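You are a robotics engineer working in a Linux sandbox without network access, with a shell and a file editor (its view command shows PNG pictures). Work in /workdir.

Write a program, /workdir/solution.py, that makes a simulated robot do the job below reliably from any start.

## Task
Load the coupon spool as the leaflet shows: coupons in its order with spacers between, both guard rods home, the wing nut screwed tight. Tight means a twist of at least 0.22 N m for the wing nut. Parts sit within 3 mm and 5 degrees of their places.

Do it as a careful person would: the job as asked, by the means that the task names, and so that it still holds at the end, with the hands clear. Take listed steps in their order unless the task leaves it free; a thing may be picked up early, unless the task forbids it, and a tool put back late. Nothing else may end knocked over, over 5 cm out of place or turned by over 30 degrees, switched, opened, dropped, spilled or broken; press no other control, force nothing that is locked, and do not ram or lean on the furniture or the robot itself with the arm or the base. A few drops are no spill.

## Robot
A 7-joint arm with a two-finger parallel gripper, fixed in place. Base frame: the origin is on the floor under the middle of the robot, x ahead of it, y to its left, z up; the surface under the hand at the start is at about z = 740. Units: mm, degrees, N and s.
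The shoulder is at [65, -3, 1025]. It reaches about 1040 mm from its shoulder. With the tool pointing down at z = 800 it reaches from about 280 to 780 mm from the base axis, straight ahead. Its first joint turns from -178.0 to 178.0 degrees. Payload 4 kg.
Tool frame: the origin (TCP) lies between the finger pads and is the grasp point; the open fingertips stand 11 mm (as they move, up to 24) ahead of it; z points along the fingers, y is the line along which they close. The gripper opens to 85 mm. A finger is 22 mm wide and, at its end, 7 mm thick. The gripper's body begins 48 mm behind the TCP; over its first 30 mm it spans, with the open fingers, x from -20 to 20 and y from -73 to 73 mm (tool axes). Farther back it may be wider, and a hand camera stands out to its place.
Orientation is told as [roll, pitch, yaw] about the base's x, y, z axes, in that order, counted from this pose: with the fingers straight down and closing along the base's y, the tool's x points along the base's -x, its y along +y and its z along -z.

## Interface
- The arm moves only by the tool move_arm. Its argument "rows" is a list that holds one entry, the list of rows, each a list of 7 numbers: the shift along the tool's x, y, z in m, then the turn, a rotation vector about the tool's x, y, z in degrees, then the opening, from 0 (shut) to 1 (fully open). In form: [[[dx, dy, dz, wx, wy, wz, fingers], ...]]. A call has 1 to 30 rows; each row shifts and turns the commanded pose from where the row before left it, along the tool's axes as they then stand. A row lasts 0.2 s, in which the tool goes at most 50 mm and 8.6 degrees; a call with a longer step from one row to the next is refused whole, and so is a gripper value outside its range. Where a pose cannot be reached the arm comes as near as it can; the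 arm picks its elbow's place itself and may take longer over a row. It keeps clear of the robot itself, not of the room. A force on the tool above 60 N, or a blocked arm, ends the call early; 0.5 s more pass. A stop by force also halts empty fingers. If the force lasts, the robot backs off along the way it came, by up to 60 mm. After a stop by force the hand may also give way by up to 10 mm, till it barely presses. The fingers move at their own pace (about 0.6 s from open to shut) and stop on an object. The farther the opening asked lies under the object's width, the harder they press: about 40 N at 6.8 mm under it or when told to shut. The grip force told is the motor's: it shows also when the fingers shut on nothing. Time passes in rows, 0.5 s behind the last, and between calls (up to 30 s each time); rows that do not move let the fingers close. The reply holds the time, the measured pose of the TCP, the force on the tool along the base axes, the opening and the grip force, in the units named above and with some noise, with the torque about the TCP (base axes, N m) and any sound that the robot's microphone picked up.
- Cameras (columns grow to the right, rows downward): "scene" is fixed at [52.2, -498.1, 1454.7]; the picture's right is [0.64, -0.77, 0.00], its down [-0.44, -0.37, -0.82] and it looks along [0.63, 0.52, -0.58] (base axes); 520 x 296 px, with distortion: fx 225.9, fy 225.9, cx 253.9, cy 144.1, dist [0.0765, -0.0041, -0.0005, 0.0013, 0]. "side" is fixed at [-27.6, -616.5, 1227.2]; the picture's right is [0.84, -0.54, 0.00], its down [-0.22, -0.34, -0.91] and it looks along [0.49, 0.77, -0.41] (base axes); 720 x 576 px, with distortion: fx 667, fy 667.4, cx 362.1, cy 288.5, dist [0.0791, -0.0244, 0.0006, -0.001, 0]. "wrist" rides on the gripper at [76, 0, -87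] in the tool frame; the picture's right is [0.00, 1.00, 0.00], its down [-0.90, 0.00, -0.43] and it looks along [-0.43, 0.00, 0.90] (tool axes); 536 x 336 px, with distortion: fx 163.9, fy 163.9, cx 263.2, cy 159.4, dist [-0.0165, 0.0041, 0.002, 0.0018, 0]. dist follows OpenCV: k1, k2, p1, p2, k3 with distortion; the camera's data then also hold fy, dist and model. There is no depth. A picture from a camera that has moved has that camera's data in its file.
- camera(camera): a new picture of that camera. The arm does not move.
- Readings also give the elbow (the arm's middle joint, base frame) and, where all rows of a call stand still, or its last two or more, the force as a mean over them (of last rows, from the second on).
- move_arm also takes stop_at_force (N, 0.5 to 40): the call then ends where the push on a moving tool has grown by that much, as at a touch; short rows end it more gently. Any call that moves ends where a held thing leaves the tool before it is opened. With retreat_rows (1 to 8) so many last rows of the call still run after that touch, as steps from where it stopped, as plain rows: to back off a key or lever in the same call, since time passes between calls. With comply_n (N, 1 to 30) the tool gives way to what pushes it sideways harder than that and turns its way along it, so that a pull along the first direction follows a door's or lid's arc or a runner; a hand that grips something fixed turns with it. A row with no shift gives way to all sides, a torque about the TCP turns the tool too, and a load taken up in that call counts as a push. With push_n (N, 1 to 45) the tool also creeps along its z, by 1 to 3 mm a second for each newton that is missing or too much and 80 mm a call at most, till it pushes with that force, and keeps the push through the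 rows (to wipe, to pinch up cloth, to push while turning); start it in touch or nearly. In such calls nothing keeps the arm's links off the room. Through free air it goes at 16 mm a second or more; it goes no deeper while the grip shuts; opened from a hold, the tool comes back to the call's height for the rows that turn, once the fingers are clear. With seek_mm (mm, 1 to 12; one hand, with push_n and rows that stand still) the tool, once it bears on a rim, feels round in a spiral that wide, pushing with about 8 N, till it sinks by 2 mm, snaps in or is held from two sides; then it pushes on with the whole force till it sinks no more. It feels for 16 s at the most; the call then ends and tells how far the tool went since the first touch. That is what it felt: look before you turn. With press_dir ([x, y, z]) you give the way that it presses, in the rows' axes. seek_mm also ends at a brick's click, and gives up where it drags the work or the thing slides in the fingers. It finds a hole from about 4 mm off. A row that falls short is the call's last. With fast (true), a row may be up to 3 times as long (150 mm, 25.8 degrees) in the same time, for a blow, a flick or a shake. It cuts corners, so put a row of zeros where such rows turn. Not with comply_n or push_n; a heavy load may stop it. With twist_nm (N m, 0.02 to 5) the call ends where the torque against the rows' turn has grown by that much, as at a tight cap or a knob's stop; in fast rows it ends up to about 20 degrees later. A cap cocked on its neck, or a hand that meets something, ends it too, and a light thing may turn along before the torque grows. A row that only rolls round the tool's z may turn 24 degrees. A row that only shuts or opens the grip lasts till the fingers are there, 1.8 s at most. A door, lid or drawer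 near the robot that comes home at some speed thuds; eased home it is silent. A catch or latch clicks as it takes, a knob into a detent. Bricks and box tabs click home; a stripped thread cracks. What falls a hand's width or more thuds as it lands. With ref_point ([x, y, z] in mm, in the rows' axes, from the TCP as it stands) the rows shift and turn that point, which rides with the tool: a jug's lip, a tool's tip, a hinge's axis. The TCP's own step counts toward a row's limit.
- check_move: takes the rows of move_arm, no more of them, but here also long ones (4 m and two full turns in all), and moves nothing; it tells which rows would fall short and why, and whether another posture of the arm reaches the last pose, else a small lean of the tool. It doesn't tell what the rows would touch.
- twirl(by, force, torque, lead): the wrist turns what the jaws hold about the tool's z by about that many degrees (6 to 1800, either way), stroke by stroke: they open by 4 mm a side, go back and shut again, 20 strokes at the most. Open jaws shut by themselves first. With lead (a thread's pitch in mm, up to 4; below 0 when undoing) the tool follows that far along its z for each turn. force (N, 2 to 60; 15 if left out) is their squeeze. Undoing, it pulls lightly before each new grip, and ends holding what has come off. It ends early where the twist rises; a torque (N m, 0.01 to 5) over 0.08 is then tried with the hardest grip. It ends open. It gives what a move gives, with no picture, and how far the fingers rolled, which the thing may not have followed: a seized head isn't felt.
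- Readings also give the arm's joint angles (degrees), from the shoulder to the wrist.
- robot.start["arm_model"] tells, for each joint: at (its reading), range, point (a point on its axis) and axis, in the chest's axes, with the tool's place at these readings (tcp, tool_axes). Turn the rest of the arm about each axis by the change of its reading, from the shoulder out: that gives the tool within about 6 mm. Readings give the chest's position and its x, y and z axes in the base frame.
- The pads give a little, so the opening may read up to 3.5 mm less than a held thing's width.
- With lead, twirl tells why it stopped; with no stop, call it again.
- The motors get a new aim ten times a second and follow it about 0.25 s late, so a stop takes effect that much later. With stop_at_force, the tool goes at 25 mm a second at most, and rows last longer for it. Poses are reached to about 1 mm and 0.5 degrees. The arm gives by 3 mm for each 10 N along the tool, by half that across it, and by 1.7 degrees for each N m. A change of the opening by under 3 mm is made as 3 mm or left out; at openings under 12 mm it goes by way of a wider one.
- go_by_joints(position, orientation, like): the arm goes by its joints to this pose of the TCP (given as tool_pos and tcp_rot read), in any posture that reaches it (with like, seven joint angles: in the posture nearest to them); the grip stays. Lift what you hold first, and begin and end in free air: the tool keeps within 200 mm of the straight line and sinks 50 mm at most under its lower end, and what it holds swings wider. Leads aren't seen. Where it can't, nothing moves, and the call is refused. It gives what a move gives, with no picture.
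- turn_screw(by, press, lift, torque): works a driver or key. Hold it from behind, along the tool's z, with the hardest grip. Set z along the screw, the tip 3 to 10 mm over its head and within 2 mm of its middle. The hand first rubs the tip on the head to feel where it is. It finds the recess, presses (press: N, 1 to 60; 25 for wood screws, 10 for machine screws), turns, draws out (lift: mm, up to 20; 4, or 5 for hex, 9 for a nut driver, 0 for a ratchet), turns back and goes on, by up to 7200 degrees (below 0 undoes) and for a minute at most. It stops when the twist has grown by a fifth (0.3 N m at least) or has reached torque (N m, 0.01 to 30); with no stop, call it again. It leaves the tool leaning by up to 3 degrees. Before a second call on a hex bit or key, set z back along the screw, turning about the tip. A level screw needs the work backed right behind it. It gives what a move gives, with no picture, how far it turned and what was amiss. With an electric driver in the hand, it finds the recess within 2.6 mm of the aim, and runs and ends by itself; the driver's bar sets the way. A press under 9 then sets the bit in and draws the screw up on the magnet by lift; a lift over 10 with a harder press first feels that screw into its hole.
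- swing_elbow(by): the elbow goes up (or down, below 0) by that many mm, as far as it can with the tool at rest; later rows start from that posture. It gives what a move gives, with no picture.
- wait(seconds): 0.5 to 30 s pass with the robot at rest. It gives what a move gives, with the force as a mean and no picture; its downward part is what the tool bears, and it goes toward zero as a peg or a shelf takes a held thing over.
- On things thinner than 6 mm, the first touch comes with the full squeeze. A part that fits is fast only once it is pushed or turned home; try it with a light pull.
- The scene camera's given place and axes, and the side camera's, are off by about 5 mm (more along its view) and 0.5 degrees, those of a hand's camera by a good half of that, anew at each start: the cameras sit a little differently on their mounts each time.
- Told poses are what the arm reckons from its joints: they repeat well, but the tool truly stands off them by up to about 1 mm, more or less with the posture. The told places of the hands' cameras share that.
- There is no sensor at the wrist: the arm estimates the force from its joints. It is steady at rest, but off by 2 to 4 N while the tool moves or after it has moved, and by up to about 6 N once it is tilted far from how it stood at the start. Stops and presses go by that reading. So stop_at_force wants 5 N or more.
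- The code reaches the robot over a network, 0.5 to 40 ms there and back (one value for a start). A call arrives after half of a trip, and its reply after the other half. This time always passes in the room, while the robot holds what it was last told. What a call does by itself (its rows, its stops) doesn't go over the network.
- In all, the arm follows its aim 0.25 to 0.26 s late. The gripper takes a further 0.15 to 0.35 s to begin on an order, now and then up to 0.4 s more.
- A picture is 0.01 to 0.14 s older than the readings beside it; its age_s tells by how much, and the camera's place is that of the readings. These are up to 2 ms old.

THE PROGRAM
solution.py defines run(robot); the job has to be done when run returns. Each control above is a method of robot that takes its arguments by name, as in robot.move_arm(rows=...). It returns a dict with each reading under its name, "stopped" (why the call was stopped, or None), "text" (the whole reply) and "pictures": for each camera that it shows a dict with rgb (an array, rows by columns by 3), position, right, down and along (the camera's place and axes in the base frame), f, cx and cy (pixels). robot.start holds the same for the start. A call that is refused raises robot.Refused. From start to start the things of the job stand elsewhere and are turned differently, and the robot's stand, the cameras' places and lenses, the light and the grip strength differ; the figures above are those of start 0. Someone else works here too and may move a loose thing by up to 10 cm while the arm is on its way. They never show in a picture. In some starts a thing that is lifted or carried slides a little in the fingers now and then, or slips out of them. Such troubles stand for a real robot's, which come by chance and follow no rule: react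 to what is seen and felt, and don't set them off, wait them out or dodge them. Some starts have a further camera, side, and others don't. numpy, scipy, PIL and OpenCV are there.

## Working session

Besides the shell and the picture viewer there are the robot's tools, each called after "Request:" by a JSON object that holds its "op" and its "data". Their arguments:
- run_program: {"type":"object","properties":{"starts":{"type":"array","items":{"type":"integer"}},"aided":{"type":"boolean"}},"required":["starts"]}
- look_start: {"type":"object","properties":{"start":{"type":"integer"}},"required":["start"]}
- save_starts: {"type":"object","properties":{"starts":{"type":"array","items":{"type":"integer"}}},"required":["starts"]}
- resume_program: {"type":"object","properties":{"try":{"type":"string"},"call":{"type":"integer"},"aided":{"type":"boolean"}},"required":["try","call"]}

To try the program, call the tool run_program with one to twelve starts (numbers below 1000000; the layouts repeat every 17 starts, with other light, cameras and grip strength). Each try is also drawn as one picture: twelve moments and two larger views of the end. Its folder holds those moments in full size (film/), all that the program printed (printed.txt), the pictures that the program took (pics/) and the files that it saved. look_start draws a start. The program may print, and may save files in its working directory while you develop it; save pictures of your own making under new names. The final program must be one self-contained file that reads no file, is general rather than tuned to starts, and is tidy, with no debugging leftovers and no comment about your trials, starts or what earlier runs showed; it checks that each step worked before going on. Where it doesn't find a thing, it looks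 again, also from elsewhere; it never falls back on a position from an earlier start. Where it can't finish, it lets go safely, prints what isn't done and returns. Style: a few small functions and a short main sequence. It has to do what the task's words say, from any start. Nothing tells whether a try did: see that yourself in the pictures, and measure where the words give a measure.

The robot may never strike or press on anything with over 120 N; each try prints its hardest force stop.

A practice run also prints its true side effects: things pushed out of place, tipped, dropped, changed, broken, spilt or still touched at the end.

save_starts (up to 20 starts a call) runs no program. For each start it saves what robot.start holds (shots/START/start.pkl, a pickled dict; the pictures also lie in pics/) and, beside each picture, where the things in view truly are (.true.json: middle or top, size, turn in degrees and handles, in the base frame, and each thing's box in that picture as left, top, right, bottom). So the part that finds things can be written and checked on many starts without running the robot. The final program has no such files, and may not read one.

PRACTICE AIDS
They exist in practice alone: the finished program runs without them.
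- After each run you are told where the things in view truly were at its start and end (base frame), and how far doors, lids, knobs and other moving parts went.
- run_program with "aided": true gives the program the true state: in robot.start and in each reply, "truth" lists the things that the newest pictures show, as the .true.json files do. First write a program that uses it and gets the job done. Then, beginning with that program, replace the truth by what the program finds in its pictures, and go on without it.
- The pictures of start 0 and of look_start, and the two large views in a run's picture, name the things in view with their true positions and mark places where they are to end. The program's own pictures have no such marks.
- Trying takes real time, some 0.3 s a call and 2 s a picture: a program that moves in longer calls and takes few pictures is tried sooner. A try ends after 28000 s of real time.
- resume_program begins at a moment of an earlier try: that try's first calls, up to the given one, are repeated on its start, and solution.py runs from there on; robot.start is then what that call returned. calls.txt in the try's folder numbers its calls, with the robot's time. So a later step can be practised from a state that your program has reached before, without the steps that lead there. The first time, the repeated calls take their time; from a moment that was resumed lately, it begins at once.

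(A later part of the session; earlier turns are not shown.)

```bash
cd /workdir && ls -la . src dev && wc -l src/*.py && cat src/a_geom.py
```

```text
.:
total 84
drwxr-xr-x 11 agent agent  4096 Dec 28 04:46 .
drwxr-xr-x 22 root  root   4096 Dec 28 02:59 ..
drwxr-xr-x  2 agent agent  4096 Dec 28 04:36 __pycache__
drwxr-xr-x  2 agent agent  4096 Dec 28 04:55 dev
drwxr-xr-x  2 agent agent  4096 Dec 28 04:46 old
drwxr-xr-x  2 agent agent  4096 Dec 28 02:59 pics
drwxr-xr-x 34 agent agent  4096 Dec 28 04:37 runs
drwxr-xr-x 19 agent agent  4096 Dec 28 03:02 shots
-rw-r--r--  1 agent agent 36832 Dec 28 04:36 solution.py
drwxr-xr-x  2 agent agent  4096 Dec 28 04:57 src
drwxr-xr-x  3 agent agent  4096 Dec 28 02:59 start0
drwxr-xr-x  2 agent agent  4096 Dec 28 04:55 tmp

dev:
total 72
drwxr-xr-x  2 agent agent 4096 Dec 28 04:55 .
drwxr-xr-x 11 agent agent 4096 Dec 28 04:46 ..
-rw-r--r--  1 agent agent 2540 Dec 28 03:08 base0.py
-rwxr-xr-x  1 agent agent  207 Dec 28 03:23 build.sh
-rw-r--r--  1 agent agent  904 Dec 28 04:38 data.py
-rw-r--r--  1 agent agent 2239 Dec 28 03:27 hook_log.py
-rw-r--r--  1 agent agent  529 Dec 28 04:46 hook_truth.py
-rwxr-xr-x  1 agent agent   44 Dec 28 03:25 last.sh
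-rw-r--r--  1 agent agent  146 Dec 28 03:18 load.py
-rw-r--r--  1 agent agent  479 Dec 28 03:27 main1.py
-rw-r--r--  1 agent agent  841 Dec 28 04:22 main2.py
-rw-r--r--  1 agent agent  779 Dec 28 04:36 main3.py
-rw-r--r--  1 agent agent 1099 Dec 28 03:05 mont.py
-rw-r--r--  1 agent agent 1388 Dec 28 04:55 test_find.py
-rw-r--r--  1 agent agent 1126 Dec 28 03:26 util.py
-rw-r--r--  1 agent agent 1227 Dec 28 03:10 v0.py
-rw-r--r--  1 agent agent 4500 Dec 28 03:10 v1.py

src:
total 68
drwxr-xr-x  2 agent agent  4096 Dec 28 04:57 .
drwxr-xr-x 11 agent agent  4096 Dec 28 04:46 ..
-rw-r--r--  1 agent agent  9773 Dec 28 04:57 a_geom.py
-rw-r--r--  1 agent agent  8797 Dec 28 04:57 b_view.py
-rw-r--r--  1 agent agent  4834 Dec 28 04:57 c_arm.py
-rw-r--r--  1 agent agent  5974 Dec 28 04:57 d_map.py
-rw-r--r--  1 agent agent  6393 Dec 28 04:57 e_plan.py
-rw-r--r--  1 agent agent 11121 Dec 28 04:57 f_steps.py
  231 src/a_geom.py
  162 src/b_view.py
  112 src/c_arm.py
  106 src/d_map.py
  139 src/e_plan.py
  266 src/f_steps.py
 1016 total
"""Loads the coupon spool as its leaflet shows, guided by the wrist camera.

Every part has a simple solid model. Parts are found in a top-down map of the
bench and then measured by fitting the model's edges to close pictures, on the
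bench as well as in the hand. Units: mm, degrees, N. Poses are 4 x 4 matrices.
"""
from collections import namedtuple
from dataclasses import dataclass
from functools import lru_cache
from itertools import product

import cv2
import numpy as np
from numpy.linalg import inv, norm
from scipy.spatial import ConvexHull
from scipy.spatial.transform import Rotation

# The coupons with their colours, from the bottom up as the leaflet shows them.
LEAFLET_ORDER = {"copper": "orange", "scaled": "black", "brass": "yellow", "coated": "green", "aluminium": "white"}
STEPS = [name for coupon in LEAFLET_ORDER for name in (coupon, "spacer")] + ["bar", "rod", "rod", "nut"]

FIXTURES = ["base", "board", "holder", "leaflet"]

BENCH = 740.0
PLATE, COLLAR, POST = 16.0, 30.0, 155.0     # heights on the spool base
ROD_HOLE, SHAFT = 60.0, 132.0               # from the post to a guard rod; the length under its head
PEG, HOLDER_SLOT = 22.0, (30.0, 0, 136.0)   # where coupons and rods are kept
SHOULDER = np.array([60.0, 0.0, 1025.0])
WRIST = 310.0                               # from the TCP back to the wrist joint
REACH = (262.0, 715.0)                      # usable span from shoulder to wrist
MAX_SPIN = 160.0                            # hand's heading against the arm's
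CLEAR = POST + 30                           # over the bench, where hand and load pass everything
NUT_START = 143.0                           # where the nut rests on the thread
BAR_LEAD = 3.5                              # the bar goes on turned by what the nut will drag it back
TIGHT = 0.33                                # N m; the task's 0.22, and a margin for the noisy reading
UP = np.array([0.0, 0.0, 1.0])


class Trouble(Exception):
    """A step went wrong, but may be tried again."""


# ---------------------------------------------------------------- geometry

def pose(at=(0, 0, 0), turn=(0, 0, 0)):
    """The pose with this origin and rotation vector."""
    result = np.eye(4)
    result[:3, :3] = Rotation.from_rotvec(turn, degrees=True).as_matrix()
    result[:3, 3] = at
    return result


def numbers(frame):
    """Origin and rotation vector of a pose, as six numbers."""
    return np.r_[frame[:3, 3], Rotation.from_matrix(frame[:3, :3]).as_rotvec(degrees=True)]


def placed(frame, points):
    return np.asarray(points) @ frame[:3, :3].T + frame[:3, 3]


def around(span, step):
    return np.arange(-span, span + step / 2, step)


def raised(frame, height):
    return pose(height * UP) @ frame


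def nudged(frame, change):
    """The pose shifted along, and turned in place about, the room's axes by six numbers."""
    return pose(frame[:3, 3] + change[:3], change[3:]) @ pose(-frame[:3, 3]) @ frame


def bearing(vector):
    return np.degrees(np.arctan2(vector[1], vector[0]))


def wrap(angle, period=360):
    return (angle + period / 2) % period - period / 2


def hand_pose(at, heading, lean=0.0):
    """Fingers down, camera towards heading; a lean swings the fingers that way."""
    return pose(at, heading * UP) @ pose(turn=(0, -lean, 0)) @ pose(turn=(180, 0, 0))


def heading_of(tool):
    return bearing(tool[:3, 1]) + 90


class Solid:
    """A convex body whose edges are sampled in short pieces."""

    def __init__(self, corners, piece=2.0):
        hull = ConvexHull(corners)
        self.faces = hull.equations
        self.planes = np.unique(hull.equations.round(5), axis=0)
        pieces = []
        for i, k in product(range(len(hull.simplices)), range(3)):
            j = hull.neighbors[i, k]
            bend = self.faces[i, :3] @ self.faces[j, :3]
            if j > i and bend < 0.9999:
                a, b = hull.points[np.delete(hull.simplices[i], k)]
                n = int(np.ceil(norm(b - a) / piece))
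                pieces += [(a + (b - a) * (m + 0.5) / n, (b - a) / n, (i, j), bend < 0.8) for m in range(n)]
        self.points, self.steps, self.sides, self.sharp = map(np.array, zip(*pieces))

    def edges(self, eye):
        """Middles and lengthwise steps of the outline and creases that face eye."""
        front = (self.faces @ np.r_[eye, 1] > 0)[self.sides]
        shown = (front[:, 0] != front[:, 1]) | (front[:, 0] & self.sharp)
        return self.points[shown], self.steps[shown]

    def hides(self, points, eye, margin):
        """Which of the points lie behind this body, grown by margin."""
        a = points @ self.planes[:, :3].T + self.planes[:, 3] - margin
        b = self.planes @ np.r_[eye, 1] - margin
        cut = a / np.where(np.abs(a - b) < 1e-9, 1e-9, a - b)
        return np.where(a > b, cut, 0).max(1).clip(0) < np.where(a <= b, cut, 1).min(1).clip(None, 1)

    def gap(self, points):
        """A lower bound of the distance to the nearest of the points."""
        return (points @ self.planes[:, :3].T + self.planes[:, 3]).max(1).min()


def block(xs, ys, zs, piece=2.0):
    return Solid(list(product(xs, ys, zs)), piece)


def cylinder(radius, low, high, x=0.0, piece=2.0):
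    angles = np.radians(np.arange(0, 360, 10))
    return Solid([(x + radius * np.cos(a), radius * np.sin(a), z) for a in angles for z in (low, high)], piece)


def hole(radius, face, x=0.0):
    """A hole's rim in the face at this height: a plug that barely stands out."""
    return cylinder(radius, face - 2, face + 0.02, x)


def fingertips(width):
    """How far the fingertips stand ahead of the TCP at this opening."""
    return 57.15 * np.sqrt(1 - (width / 114.3 - 0.1) ** 2) - 32.9


@lru_cache(maxsize=None)
def hand_solids(width):
    """Fingers and palm, then gripper body, wrist and the two camera housings."""
    tip, half, solids = fingertips(width), width / 2, []
    for side in (-1, 1):
        def level(x, inner, outer, z):
            return list(product((-x, x), (side * inner, side * outer), (z,)))
        solids += [Solid(level(11, half, half + 7, tip) + level(11, half, half + 7, tip - 38), 5),
                   Solid(level(8, half + 6, half + 11, tip - 11) + level(14, half + 6, half + 24, tip - 40), 5),
                   Solid(level(20, half + 1, half + 31, tip - 37) + level(20, 8, 73, -90), 8)]
    return solids + [block((-20, 20), (-40, 40), (-80, -48), 8), cylinder(40, -145, -78, piece=30),
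                     cylinder(49, -360, -145, piece=40), block((-60, 102), (-20, 20), (-122, -72), 8),
                     block((0, 90), (-48, 48), (-175, -138), 12)]


@dataclass(eq=False)
class Kind:
    """A kind of thing in its own axes; z runs along its hole or shaft."""
    solids: list
    colour: str
    size: tuple             # its outline from above: length and width, or a diameter
    holds: tuple = ()       # each: width, height of the pads, depth of the fingertips, ways to close
    thick: float = 0.0      # what it adds to the stack
    round: bool = False
    lying: tuple = ()       # if it can lie on its side: on what radius, and the height of its middle


ANY_WAY, ACROSS, ALONG = range(0, 360, 15), (90, 270), (0, 180)
WING = [(7, 1), (11, 2.5), (22, 13), (22, 22), (14.5, 24), (7, 9)]
KINDS = {
    name: Kind([cylinder(24.4, 0, 5), hole(5.8, 5)], colour, (48,), [(48, 2.5, 8, ANY_WAY)], 5, True)
    for name, colour in LEAFLET_ORDER.items()
} | {
    "spacer": Kind([cylinder(11.65, 0, 14), hole(5.7, 14)], "white", (23,), [(23, 7, 5.5, ANY_WAY)], 14, True, (11.5, 7)),
    "bar": Kind([block((-75.5, 75.5), (-16, 16), (0, 10)), hole(5.7, 10), hole(4.7, 10, ROD_HOLE),
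                 hole(4.7, 10, -ROD_HOLE)], "red", (152, 32), [(32, 5, 3.5, ACROSS)], 10),
    "rod": Kind([cylinder(8, 0, 16), cylinder(3.9, -SHAFT, 0.5, piece=4)], "black", (17,),
                [(16, 9, 7, ANY_WAY)], 0, True, (8, 8)),
    "nut": Kind([cylinder(9, 0, 10.5), hole(4.2, 10.5)]
                + [Solid([(s * x, y, z) for x, z in WING for y in (-1.8, 1.8)]) for s in (-1, 1)], "yellow", (20,),
                [(18, 6, 3, ACROSS), (44, 17.5, 8, ALONG)], 0, False, (9, 9)),
    "base": Kind([block((-80, 80), (-42, 42), (0, PLATE), 3), cylinder(11.5, 15, COLLAR),
                  cylinder(4.8, 29, 132, piece=4), cylinder(3.9, 131, POST - 1.5),
                  hole(5.7, PLATE, ROD_HOLE), hole(5.7, PLATE, -ROD_HOLE)], "any", (160, 84)),
    "holder": Kind([block((-55, 55), (-28, 28), (0, 40), 3)], "any", (114, 60)),
    "board": Kind([block((-120, 120), (-80, 80), (0, 8), 4)], "any", (240, 160)),
    "leaflet": Kind([Solid([(x, y, z) for x in (-210, 210) for y, z in ((-8, 0), (186, 0), (119, 265))], 4)],
                    "any", (420, 20)),
}


@dataclass(eq=False)
class Thing:
    name: str
    pose: np.ndarray

    @property
    def kind(self):
        return KINDS[self.name]

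    @property
    def at(self):
        return self.pose[:3, 3]

    @property
    def upright(self):
        return self.pose[2, 2] > 0.7


def points_of(solids, frame):
    return placed(frame, np.vstack([s.points for s in solids]))


def gap_between(solids, frame, thing):
    """The clearance between a thing and these solids, which stand at frame."""
    between = inv(thing.pose) @ frame
    mine, its = points_of(solids, between), points_of(thing.kind.solids, inv(between))[::3]
    return min([s.gap(mine) for s in thing.kind.solids] + [s.gap(its) for s in solids])


def floor_under(point, things):
    """The height of the bench, or of the board or base where the point lies over one."""
    plates = [t for t in things if t.name in ("board", "base")
              if (np.abs(placed(inv(t.pose), point)[:2]) < np.divide(t.kind.size, 2)).all()]
    return BENCH + max([t.kind.solids[0].points[:, 2].max() for t in plates], default=0)
```

```bash
cd /workdir && cat src/b_view.py src/c_arm.py
```

```text
# ---------------------------------------------------------------- measuring in pictures

CAMERA_ON_TOOL = pose((76.3, 0, -87.3)) @ pose(turn=(0, -25.48, 0)) @ pose(turn=(0, 0, 90))
MOUNT_DOUBT = np.array([3, 3, 3, 0.3, 0.3, 0.3])
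ON_BENCH = np.array([8, 8, 0.1, 0.01, 0.01, 8])     # doubts about a pose, as six numbers


class View:
    """A wrist picture. mount, shared by all views, corrects the camera's told pose."""

    def __init__(self, picture, width, mount, held=None):
        self.rgb = picture["rgb"].astype(np.float32)
        self.width, self.mount = int(round(width)), mount
        self.told = pose(picture["position"])
        self.told[:3, :3] = Rotation.from_matrix(
            np.column_stack([picture[k] for k in ("right", "down", "along")])).as_matrix()
        self.tool = self.told @ inv(CAMERA_ON_TOOL)
        self.load = [Thing(held.name, self.tool @ held.pose)] if held else []
        self.focal = np.array([picture["f"], picture.get("fy", picture["f"])])
        self.centre = np.array([picture["cx"], picture["cy"]])
        self.distortion = picture.get("dist", np.zeros(5))
        smooth = cv2.GaussianBlur(self.rgb, (0, 0), 0.6)
        self.slopes = [cv2.Sobel(smooth, cv2.CV_32F, *order) / 8 for order in ((1, 0), (0, 1))]

    @property
    def camera(self):
        return self.told @ pose(self.mount[:3], self.mount[3:])

    def pixels(self, points, camera=None):
        seen = placed(inv(self.camera if camera is None else camera), points)
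        x, y = np.moveaxis((seen[..., :2] / seen[..., 2:].clip(1)).clip(-3, 3), -1, 0)
        k1, k2, p1, p2, k3 = self.distortion
        r2 = x * x + y * y
        radial = 1 + r2 * (k1 + r2 * (k2 + r2 * k3))
        return self.centre + self.focal * np.stack([x * radial + 2 * p1 * x * y + p2 * (r2 + 2 * x * x),
                                                    y * radial + 2 * p2 * x * y + p1 * (r2 + 2 * y * y)], -1)

    def outline(self, thing, others):
        """The thing's visible edge points (own axes), their normals and lengths in pixels."""
        eye = self.camera[:3, 3]
        own_eye = placed(inv(thing.pose), eye)
        points, steps = map(np.vstack, zip(*(s.edges(own_eye) for s in thing.kind.solids)))
        world = placed(thing.pose, points)
        pixels = self.pixels(world)
        shown = (pixels > 4).all(1) & (pixels < np.array(self.rgb.shape[1::-1]) - 5).all(1)
        screens = [(thing.kind.solids, thing.pose, -0.1), (hand_solids(self.width)[:7], self.tool, 1.0)]
        screens += [(o.kind.solids, o.pose, 0.5) for o in others + self.load
                    if o is not thing and norm((o.at - thing.at)[:2]) < 220]
        for solids, frame, margin in screens:
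            for solid in solids:
                shown[shown] = ~solid.hides(placed(inv(frame), world[shown]), placed(inv(frame), eye), margin)
        along = self.pixels(placed(thing.pose, points + steps))[shown] - pixels[shown]
        length = norm(along, axis=1) + 1e-9
        return points[shown], along[:, ::-1] * [-1, 1] / length[:, None], length

    def contrast(self, pixels, normals):
        """The change of colour per pixel across the edges; one row for each normal."""
        dx, dy = (cv2.remap(s, pixels.astype(np.float32), None, cv2.INTER_CUBIC) for s in self.slopes)
        return norm(dx * normals[:, None, :1] + dy * normals[:, None, 1:], axis=2)

    def nearest_edges(self, pixels, normals, span):
        """How far along each normal the picture's edge lies, and how clear it is (0 to 1)."""
        shifts = np.arange(-span - 0.5, span + 0.6, 0.5)
        profile = self.contrast(pixels[:, None] + shifts[:, None] * normals[:, None], normals)
        inner = profile[:, 1:-1]
        peak = (inner >= profile[:, :-2]) & (inner > profile[:, 2:])
        best = np.argmax(peak * np.sqrt(inner) * np.exp(-1.4 * (shifts[1:-1] / span) ** 2), 1)
        rows = np.arange(len(best))
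        a, b, c = (profile[rows, best + k] for k in range(3))
        shift = shifts[best + 1] + 0.25 * ((a - c) / np.minimum(a - 2 * b + c, -1e-6)).clip(-1, 1)
        return shift, peak[rows, best] * ((b - 3) / 12).clip(0, 1)


def edge_equations(thing, view, others, span):
    """Weighted equations that move the thing (6 unknowns) and the camera (6) onto the edges."""
    points, normals, length = view.outline(thing, others)
    if len(points) < 5:
        return np.zeros((0, 12)), np.zeros(0)
    world, camera = placed(thing.pose, points), view.camera
    pixels = view.pixels(world)
    shift, clear = view.nearest_edges(pixels, normals, span)
    nudges = 0.05 * np.eye(6)
    moved = ([view.pixels(placed(nudged(thing.pose, d), points), camera) for d in nudges]
             + [view.pixels(world, camera @ pose(d[:3], d[3:])) for d in nudges])
    slopes = ((np.array(moved) - pixels) * normals).sum(2).T / 0.05
    weight = np.sqrt(clear * length / (1 + (3 * shift / span) ** 2))
    return slopes * weight[:, None], shift * weight


def fit(things, views, others, doubt=ON_BENCH, spans=(4, 3, 2, 1.5, 1.5), calibrate=False):
    """Moves the things, and with calibrate the camera's mount, till their edges match."""
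    gone, mount = np.zeros((len(things), 6)), views[0].mount
    stiff = np.r_[np.tile(1 / doubt, len(things)), 1 / MOUNT_DOUBT if calibrate else np.full(6, 1e4)]
    for span in spans:
        left, right = [np.diag(stiff)], [-stiff * np.r_[gone.ravel(), mount * calibrate]]
        for (i, thing), view in product(enumerate(things), views):
            slopes, shift = edge_equations(thing, view, others, span)
            rows = np.zeros((len(shift), len(stiff)))
            rows[:, 6 * i:6 * i + 6], rows[:, -6:] = slopes[:, :6], slopes[:, 6:]
            left.append(rows)
            right.append(shift)
        step = np.linalg.lstsq(np.vstack(left), np.concatenate(right), rcond=None)[0].reshape(-1, 6)
        for thing, change in zip(things, step):
            thing.pose = nudged(thing.pose, change)
        gone += step[:-1]
        mount += step[-1] * calibrate


def quality(thing, views, others):
    """The share of the thing's visible edges that the pictures bear out."""
    found = total = 0.0
    for view in views:
        points, normals, length = view.outline(thing, others)
        if len(points) >= 5:
            shift, clear = view.nearest_edges(view.pixels(placed(thing.pose, points)), normals, 1.5)
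            found += (length * np.sqrt(clear) * (np.abs(shift) < 0.8)).sum()
            total += length.sum()
    return found / max(total, 25)


def search(thing, views, others, heading=0.0, **ranges):
    """Moves the thing to the best of a grid of shifts (x, y, z) and turns (rx, ry, rz), x towards heading.

    Returns how much the pictures speak for it there.
    """
    grid = np.array(list(product(*(ranges.get(k, [0.0]) for k in ("x", "y", "z", "rx", "ry", "rz")))))
    grid = placed(pose(turn=heading * UP), grid.reshape(-1, 2, 3)).reshape(-1, 6)
    turns = Rotation.from_rotvec(grid[:, 3:], degrees=True).as_matrix()
    score = -1e-3 * norm(grid, axis=1)
    for view in views:
        points, normals, length = view.outline(thing, others)
        if len(points) >= 5:
            moved = np.einsum("kij,nj->nki", turns, points @ thing.pose[:3, :3].T) + grid[:, :3] + thing.at
            score += length @ (np.sqrt(view.contrast(view.pixels(moved), normals).clip(2, 30)) - 2.8)
    thing.pose = nudged(thing.pose, grid[np.argmax(score)])
    return score.max()


def locate(thing, views, others, reach, guesses=()):
    """Measures a resting thing within reach of its pose, or of the best guess. Returns the quality."""
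    others, trials = [t for t in others if t is not thing], [Thing(thing.name, g) for g in guesses or [thing.pose]]
    shifts = around(reach, reach / 5)
    turns = around(reach, 2) if len(trials) == 1 or thing.name == "rod" else [0]
    best = max(trials, key=lambda t: search(t, views, others, x=shifts, y=shifts,
                                            rz=[0] if t.kind.round and t.upright else turns))
    tilt = 3 if best.name == "rod" or not best.upright else 0
    fit([best], views, others, ON_BENCH + [0, 0, 0, tilt, tilt, 0], (3, 2, 1.5, 1.5))
    thing.pose = best.pose
    return quality(best, views, others)


def resting_poses(thing, floor):
    """The ways in which a part may stand or lie on this floor about where it is."""
    kind = thing.kind
    if not kind.lying:
        return [raised(thing.pose, floor - thing.at[2])]
    radius, middle = kind.lying
    spot = np.r_[placed(thing.pose, middle * UP)[:2], floor]
    standing = [] if thing.name == "rod" else [0] if kind.round else range(0, 180, 15)
    return [pose(spot, turn * UP) for turn in standing] + [
        pose(spot + radius * UP, turn * UP) @ pose(turn=(90, 0, 0)) @ pose(-middle * UP) for turn in ANY_WAY]

# ---------------------------------------------------------------- moving the arm

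def to_polar(tool):
    """A pose as the wrist's distance and bearing from the arm's axis, height, spin and tilt."""
    wrist, heading = placed(tool, -WRIST * UP) - SHOULDER, heading_of(tool)
    tilt = numbers(inv(hand_pose((0, 0, 0), heading)) @ tool)[3:]
    return np.r_[norm(wrist[:2]), bearing(wrist), tool[2, 3], wrap(heading - bearing(wrist)), tilt]


def from_polar(out, azimuth, height, spin, *tilt):
    wrist = placed(pose(SHOULDER, azimuth * UP), (out, 0, 0))
    tool = hand_pose(wrist, azimuth + spin) @ pose(turn=tilt) @ pose(WRIST * UP)
    return raised(tool, height - tool[2, 3])


def in_reach(tool):
    """The pose, shifted towards or away from the arm's axis as far as the reach demands."""
    wrist = placed(tool, -WRIST * UP) - SHOULDER
    out = np.sqrt(max(np.clip(norm(wrist), *REACH) ** 2 - wrist[2] ** 2, 0))
    return pose(np.r_[wrist[:2] * (out / norm(wrist[:2]) - 1), 0]) @ tool


def reachable(tool):
    return np.allclose(in_reach(tool), tool) and abs(to_polar(tool)[3]) <= MAX_SPIN


def sampled(curve, step):
    """Poses along curve(0) to curve(1), close enough to be one row each; the last one twice."""
    marks = [curve(s) for s in np.linspace(0, 1, 9)]
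    strides = np.array([numbers(inv(a) @ b) for a, b in zip(marks, marks[1:])])
    count = 8 * max(norm(strides[:, :3], axis=1).max() / step, norm(strides[:, 3:], axis=1).max() / 8)
    return [curve(s) for s in np.linspace(0, 1, int(count) + 2)[1:]] + [marks[-1]]


def line(start, end, step=35):
    change = numbers(inv(start) @ end)
    return sampled(lambda s: start @ pose(s * change[:3], s * change[3:]), step)


class Arm:
    """The robot, moved by poses. Rows add to the commanded pose, which aim keeps track of."""

    def __init__(self, robot):
        self.robot, self.reading = robot, robot.start
        self.aim, self.opening = self.tool, 85.0

    @property
    def tool(self):
        frame = pose(self.reading["tool_pos"])
        frame[:3, :3] = Rotation.from_euler("xyz", self.reading["tcp_rot"], degrees=True).as_matrix() * [-1, 1, -1]
        return frame

    @property
    def width(self):
        return self.reading["width"]

    def rows(self, path):
        """The rows that lead from aim through the poses, in the robot's tenths, and where each ends."""
        rows, passed = [], [self.aim]
        for target in path:
            stride = numbers(inv(passed[-1]) @ target).round(1)
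            rows.append(np.r_[stride[:3] / 1000, stride[3:], self.opening / 85].tolist())
            passed.append(passed[-1] @ pose(stride[:3], stride[3:]))
        return [rows], passed

    def follow(self, path, **options):
        """Goes through the poses. Returns why the arm was stopped, or None."""
        for first in range(0, len(path), 30):
            rows, passed = self.rows(path[first:first + 30])
            self.reading, self.aim = self.robot.move_arm(rows=rows, **options), passed[-1]
            stopped = self.reading["stopped"]
            if stopped:
                way = [p for a, b in zip(passed, passed[1:]) for p in line(a, b, 0.5)]
                nearest = min(way, key=lambda p: norm(numbers(inv(p) @ self.tool)))
                self.aim = nearest if "on the row's line" in stopped else self.tool
                return stopped
        return None

    def move(self, path):
        """Goes through poses in free air, then draws aim towards the measured pose."""
        stopped = self.follow(path)
        if stopped:
            raise Trouble(f"the arm was stopped: {stopped}")
        off, play = numbers(inv(self.aim) @ self.tool), np.repeat([1.5, 0.5], 3)
        off -= 0.9 * off.clip(-play, play)
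        self.aim = self.aim @ pose(off[:3], off[3:])
        if norm(off) > 6:
            raise Trouble("the arm fell short of its aim")

    def slide(self, target, step=35):
        self.move(line(self.aim, target, step))

    def feel(self, target, force=7):
        """Goes slowly towards target and stops at a touch. Returns how far short it ended."""
        self.follow(line(self.aim, target, 5), stop_at_force=force)
        return norm(self.tool[:3, 3] - target[:3, 3])

    def arc(self, start, end):
        """Poses from start to end round the arm's axis, without winding up the wrist."""
        a, b, roll = to_polar(start), to_polar(end), self.reading["joint angles"][6]
        if abs(a[3]) > 150:
            a[3] = roll + wrap(a[3] - roll)
        return sampled(lambda s: from_polar(*(a + s * (b - a))), 40)

    def set_opening(self, opening):
        self.opening = float(np.clip(opening, 0, 85))
        self.follow([self.aim])

    def twist(self):
        """One reading of the torque about the upright."""
        return self.robot.wait(seconds=0.5)["wrist_torque"][2]
```

```bash
cd /workdir && cat src/d_map.py src/e_plan.py
```

```text
# ---------------------------------------------------------------- finding things on the bench

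MAP_STEP = 2.5
MAP_CELLS = np.mgrid[-100:920:MAP_STEP, -480:900:MAP_STEP].transpose(1, 2, 0)
TO_TINTS = np.array([[0.4, 0.4, 0.4], [3, -3, 0], [1.5, 1.5, -3]], np.float32).T / 3     # light, red, yellow
PALETTE = [("bench", -0.02, 0, 0), ("grey", -0.05, 0.16, -0.04), ("white", 0.12, 0.16, -0.03),
           ("black", -0.22, 0.16, -0.04), ("red", -0.12, 1.15, 0.55), ("orange", -0.04, 0.6, 0.7),
           ("yellow", -0.16, 0.22, 0.33), ("yellow", 0.06, 0.3, 0.68), ("green", -0.02, -0.4, 0.08)]


def top_view(views, height):
    """The median tints at this height, as seen from above, less the bench's own."""
    points, layers = np.dstack([MAP_CELLS, np.full(MAP_CELLS.shape[:2], height)]), []
    for view in views:
        tints, hand = np.log(view.rgb + 12) @ TO_TINTS, np.zeros(view.rgb.shape[:2], np.uint8)
        for body in ([placed(view.tool, s.points) for s in hand_solids(view.width)[:7]]
                     + [points_of(t.kind.solids, t.pose) for t in view.load]):
            cv2.fillConvexPoly(hand, cv2.convexHull(view.pixels(body).astype(np.int32)), 1)
        tints[cv2.dilate(hand, np.ones((9, 9))) > 0] = np.nan
        layer = cv2.remap(tints, view.pixels(points).astype(np.float32), None, cv2.INTER_LINEAR,
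                          borderValue=[np.nan] * 3)
        rays = points - view.camera[:3, 3]
        layer[norm(rays[..., :2], axis=2) > -1.4 * rays[..., 2]] = np.nan
        layers.append(layer)
    layers = np.sort(layers, 0)
    count = np.isfinite(layers).sum(0, keepdims=True)
    tints = sum(np.take_along_axis(layers, k, 0)[0] for k in ((count - 1).clip(0) // 2, count // 2)) / 2
    seen = tints[count[0, ..., 0] > 0]
    return tints - np.median(seen[seen[:, 1] < np.percentile(seen[:, 1], 30)], 0)


def colour_map(views):
    """A mask for each colour on the bench top, seen from above; "any" is all but the bare bench."""
    tints = top_view(views, BENCH + 15)
    unlike = [norm(tints - np.float32(tint), axis=2) for _, *tint in PALETTE]
    masks = {entry[0]: np.zeros(tints.shape[:2], bool) for entry in PALETTE}
    for (colour, *_), here in zip(PALETTE, unlike == np.min(unlike, 0)):
        masks[colour] |= here
    bare = cv2.erode(np.uint8(masks["bench"]), np.ones((5, 5)))
    outline = max(cv2.findContours(bare, cv2.RETR_EXTERNAL, cv2.CHAIN_APPROX_SIMPLE)[0], key=cv2.contourArea)
    top = (cv2.fillConvexPoly(bare * 0, cv2.convexHull(outline), 1) > 0) & np.isfinite(tints[..., 0])
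    return {colour: mask & top for colour, mask in {**masks, "any": ~masks["bench"]}.items()}


def grown(mask, margin):
    return cv2.dilate(np.uint8(mask), np.ones((int(2 * margin / MAP_STEP) + 1,) * 2)) > 0


def footprints(things, margin):
    """The cells that the things cover."""
    mask = np.zeros(MAP_CELLS.shape[:2], np.uint8)
    for thing in things:
        corners = (points_of(thing.kind.solids, thing.pose)[:, :2] - MAP_CELLS[0, 0]) / MAP_STEP
        cv2.fillConvexPoly(mask, cv2.convexHull(corners[:, ::-1].round().astype(np.int32)), 1)
    return grown(mask, margin)


def likely_spots(inside, outside, size):
    """The three poses, with their merits, at which an outline of this size best parts the two masks."""
    offsets = around(MAP_STEP * (norm(size) // (2 * MAP_STEP) + 6), MAP_STEP)
    cells, half, merits = np.dstack(np.meshgrid(offsets, offsets, 0, indexing="ij")), np.divide(size, 2), []
    for angle in range(0, 180 if len(size) == 2 else 1, 5):
        spots = np.abs(placed(pose(turn=-angle * UP), cells)[..., :2])
        beyond = (spots - half).max(2) if len(size) == 2 else norm(spots, axis=2) - half
        merits.append(sum(cv2.filter2D(np.float32(mask), -1, band / band.sum(), borderType=cv2.BORDER_CONSTANT)
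                          for mask, band in ((inside, np.abs(beyond + 5) < 4), (outside, np.abs(beyond - 7) < 4))) - 1)
    merit, angles = np.max(merits, 0), 5 * np.argmax(merits, 0)
    for _ in range(3):
        cell = np.unravel_index(merit.argmax(), merit.shape)
        spot = pose((*MAP_CELLS[cell], BENCH), angles[cell] * UP)
        yield spot if spot[:3, 1] @ spot[:3, 3] > 0 else spot @ pose(turn=180 * UP), merit[cell]
        merit[norm(MAP_CELLS - MAP_CELLS[cell], axis=2) < 20] = -1


def nearest_views(views, thing):
    return sorted(views, key=lambda view: norm(view.camera[:3, 3] - thing.at))[:3]


def find_one(name, views, masks, found):
    """The likeliest thing of this name that is not among those found, or None."""
    for holder, side in product([t for t in found if t.name == "holder" and name == "rod"], (-1, 1)):
        rod = Thing(name, holder.pose @ pose(np.multiply(HOLDER_SLOT, (side, 1, 1))))
        if all(norm(t.at - rod.at) > 20 for t in found) and locate(rod, nearest_views(views, rod), found, 6) > 0.5:
            return rod
    kind, coupon, best, least = KINDS[name], name in LEAFLET_ORDER, None, 0.8
    inside = masks[kind.colour] & ~footprints([t for t in found if t.name != "board"], 8)
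    outside = ~masks[kind.colour] if coupon else masks["bench"] | masks["grey"] & bool(kind.holds)
    for spot, merit in likely_spots(inside, outside, kind.size):
        thing = Thing(name, spot)
        floors = [BENCH + PEG] * coupon + [floor_under(thing.at, found) if kind.holds else BENCH]
        guesses = [guess for floor in floors for guess in resting_poses(thing, floor)]
        support = locate(thing, nearest_views(views, thing), found, 9, guesses) if merit > 0.15 else 0
        if merit + support > least:
            best, least = thing, merit + support
        if support > 0.65:
            break
    return best


def find_things(views, masks, names):
    """Black things are looked for last, when the others' shadows are accounted for."""
    found = []
    for name in sorted(names, key=lambda name: KINDS[name].colour == "black"):
        found += filter(None, [find_one(name, views, masks, found)])
    return found

# ---------------------------------------------------------------- planning

Grip = namedtuple("Grip", "width middle depth way lean")


class Cell:
    """The arm, and what is known about the things around it."""

    def __init__(self, robot):
        self.arm, self.mount = Arm(robot), np.zeros(6)
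        self.loose = []         # on the bench, the spool base among them
        self.fitted = {}        # on the spool, each with its pose on the base
        self.held = None        # in the hand, with its pose in the tool's axes
        self.grip = None        # how it is held
        self.origin = None      # where it was picked up
        self.clutter = None     # map cells that hold what is no part of the job

    @property
    def things(self):
        return self.loose + list(self.fitted)

    @property
    def base(self):
        return self.named("base")[0]

    def named(self, *names):
        return [t for t in self.things if t.name in names]

    def look(self):
        picture = self.arm.robot.camera(camera="wrist")["pictures"]["wrist"]
        return View(picture, self.arm.width, self.mount, self.held)


def clearance(tool, opening, things):
    """The least room between the hand at this pose and the things or the bench."""
    hand = hand_solids(int(opening))
    gaps = [gap_between(hand, tool, t) for t in things if norm((t.at - tool[:3, 3])[:2]) < 420]
    return min(gaps + [points_of(hand[2:3] + hand[5:], tool)[:, 2].min() - BENCH])


def crowding(tools, opening, things):
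    """A cost for the hand coming close to things at these poses."""
    room = min(clearance(tool, opening, things) for tool in tools)
    return 3 * max(0, 12 - room) if room > 1.5 else np.inf


def strain(tool, rise):
    """A cost for how awkward the pose is for the arm, which must also reach rise above it."""
    _, _, _, spin, _, lean, _ = to_polar(tool)
    return max(lean, -1.3 * lean) + abs(spin) / 20 if reachable(tool) and reachable(raised(tool, rise)) else np.inf


def cheapest(options, rough, extra):
    """The least sum of two costs, and its option. extra is worked out only where it can matter."""
    least, best = np.inf, None
    for cost, option in sorted((rough(option), option) for option in options):
        if cost < least:
            cost += extra(option)
        if cost < least:
            least, best = cost, option
    return least, best


def seat(cell, name):
    """Where the next part of this name belongs on the base, and from how far above that it goes on."""
    if name == "rod":
        foot = np.array([ROD_HOLE * (-1) ** sum(t.name == "rod" for t in cell.fitted), 0, PLATE])
        mouth = placed(cell.fitted[cell.named("bar")[0]], (foot[0], 0, KINDS["bar"].thick))
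        return pose(mouth, np.degrees(np.cross(UP, mouth - foot) / norm(mouth - foot))), SHAFT
    level = NUT_START if name == "nut" else COLLAR + sum(t.kind.thick for t in cell.fitted)
    return pose(level * UP, BAR_LEAD * UP), POST - level


def place_pose(cell, load, turn, depth):
    """The tool's pose that has the load, turned about its axis, this deep on the post or in the bar."""
    place, entry = seat(cell, load.name)
    return cell.base.pose @ place @ pose((entry - depth) * UP, turn * UP) @ inv(load.pose)


def plan_place(cell, load, width):
    """The cost of the easiest way to put the load on, and the turn that it then has."""
    depth = SHAFT - 14 if load.name == "rod" else 11
    return cheapest(ALONG if load.name == "bar" else ANY_WAY,
                    lambda turn: strain(place_pose(cell, load, turn, depth), depth + 25),
                    lambda turn: crowding([place_pose(cell, load, turn, depth)], width + 10,
                                          cell.named("base", "holder", "leaflet") + list(cell.fitted)[-3:]))


def closing_line(thing, grip):
    return (thing.pose @ pose(turn=grip.way * UP))[:3, 0]


def grip_pose(cell, thing, grip):
    """The tool's pose for this grip, with the fingertips clear of what the thing rests on."""
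    middle, sin = placed(thing.pose, grip.middle * UP), np.sin(np.radians(grip.lean))
    depth = min(grip.depth, middle[2] - floor_under(middle, cell.loose) - 1.2)
    aside = 11 * sin * abs(sin)     # brings the thing towards the pads' lower corner
    ahead = (depth - (11 - abs(aside)) * abs(sin)) / np.sqrt(1 - sin ** 2)
    tool = hand_pose(middle, bearing(closing_line(thing, grip)) + 90, grip.lean)
    return tool @ pose((aside, 0, ahead - fingertips(grip.width)))


def plan_grip(cell, thing):
    """The easiest grip by which the thing can be both picked up and put on."""
    def rough(grip):
        slant = np.degrees(abs(closing_line(thing, grip)[2]))
        second_choice = grip.width != thing.kind.holds[0][0]
        return strain(grip_pose(cell, thing, grip), CLEAR) + slant + 40 * second_choice + np.inf ** (slant > 25)

    def extra(grip):
        tool, others = grip_pose(cell, thing, grip), [t for t in cell.things if t is not thing]
        cost = crowding([raised(tool, height) for height in (0, 35, 80, 130)], grip.width + 16, others)
        return cost + (cost < np.inf and plan_place(cell, Thing(thing.name, inv(tool) @ thing.pose), grip.width)[0])

    _, grip = cheapest([Grip(*hold, way, lean) for *hold, ways in thing.kind.holds for way in ways
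                        for lean in range(-40, 57, 8)], rough, extra)
    if not grip:
        raise Trouble(f"there is no way to grip the {thing.name}")
    return grip


def overhead(cell, tool, extra=0):
    """The pose above this one at which hand and load pass over post and rods."""
    points = [points_of(hand_solids(int(cell.arm.opening)), tool)]
    points += [points_of(cell.held.kind.solids, tool @ cell.held.pose)] if cell.held else []
    return in_reach(raised(tool, max(0, BENCH + CLEAR + extra - np.vstack(points)[:, 2].min())))


def travel(cell, target):
    """Goes up, across and down to target, higher where the leaflet is in the way."""
    arm = cell.arm
    arc = [arm.aim] + arm.arc(overhead(cell, arm.aim), overhead(cell, target))
    for extra in (0, 50, 100):
        across = [overhead(cell, tool, extra) for tool in arc]
        if all(clearance(tool, arm.opening, cell.named("leaflet")) > 15 for tool in across[1:-2]):
            break
    marks = [arm.aim] + across + [target]
    arm.move([tool for a, b in zip(marks, marks[1:]) for tool in line(a, b, 45)[:-1]] + [target])
```

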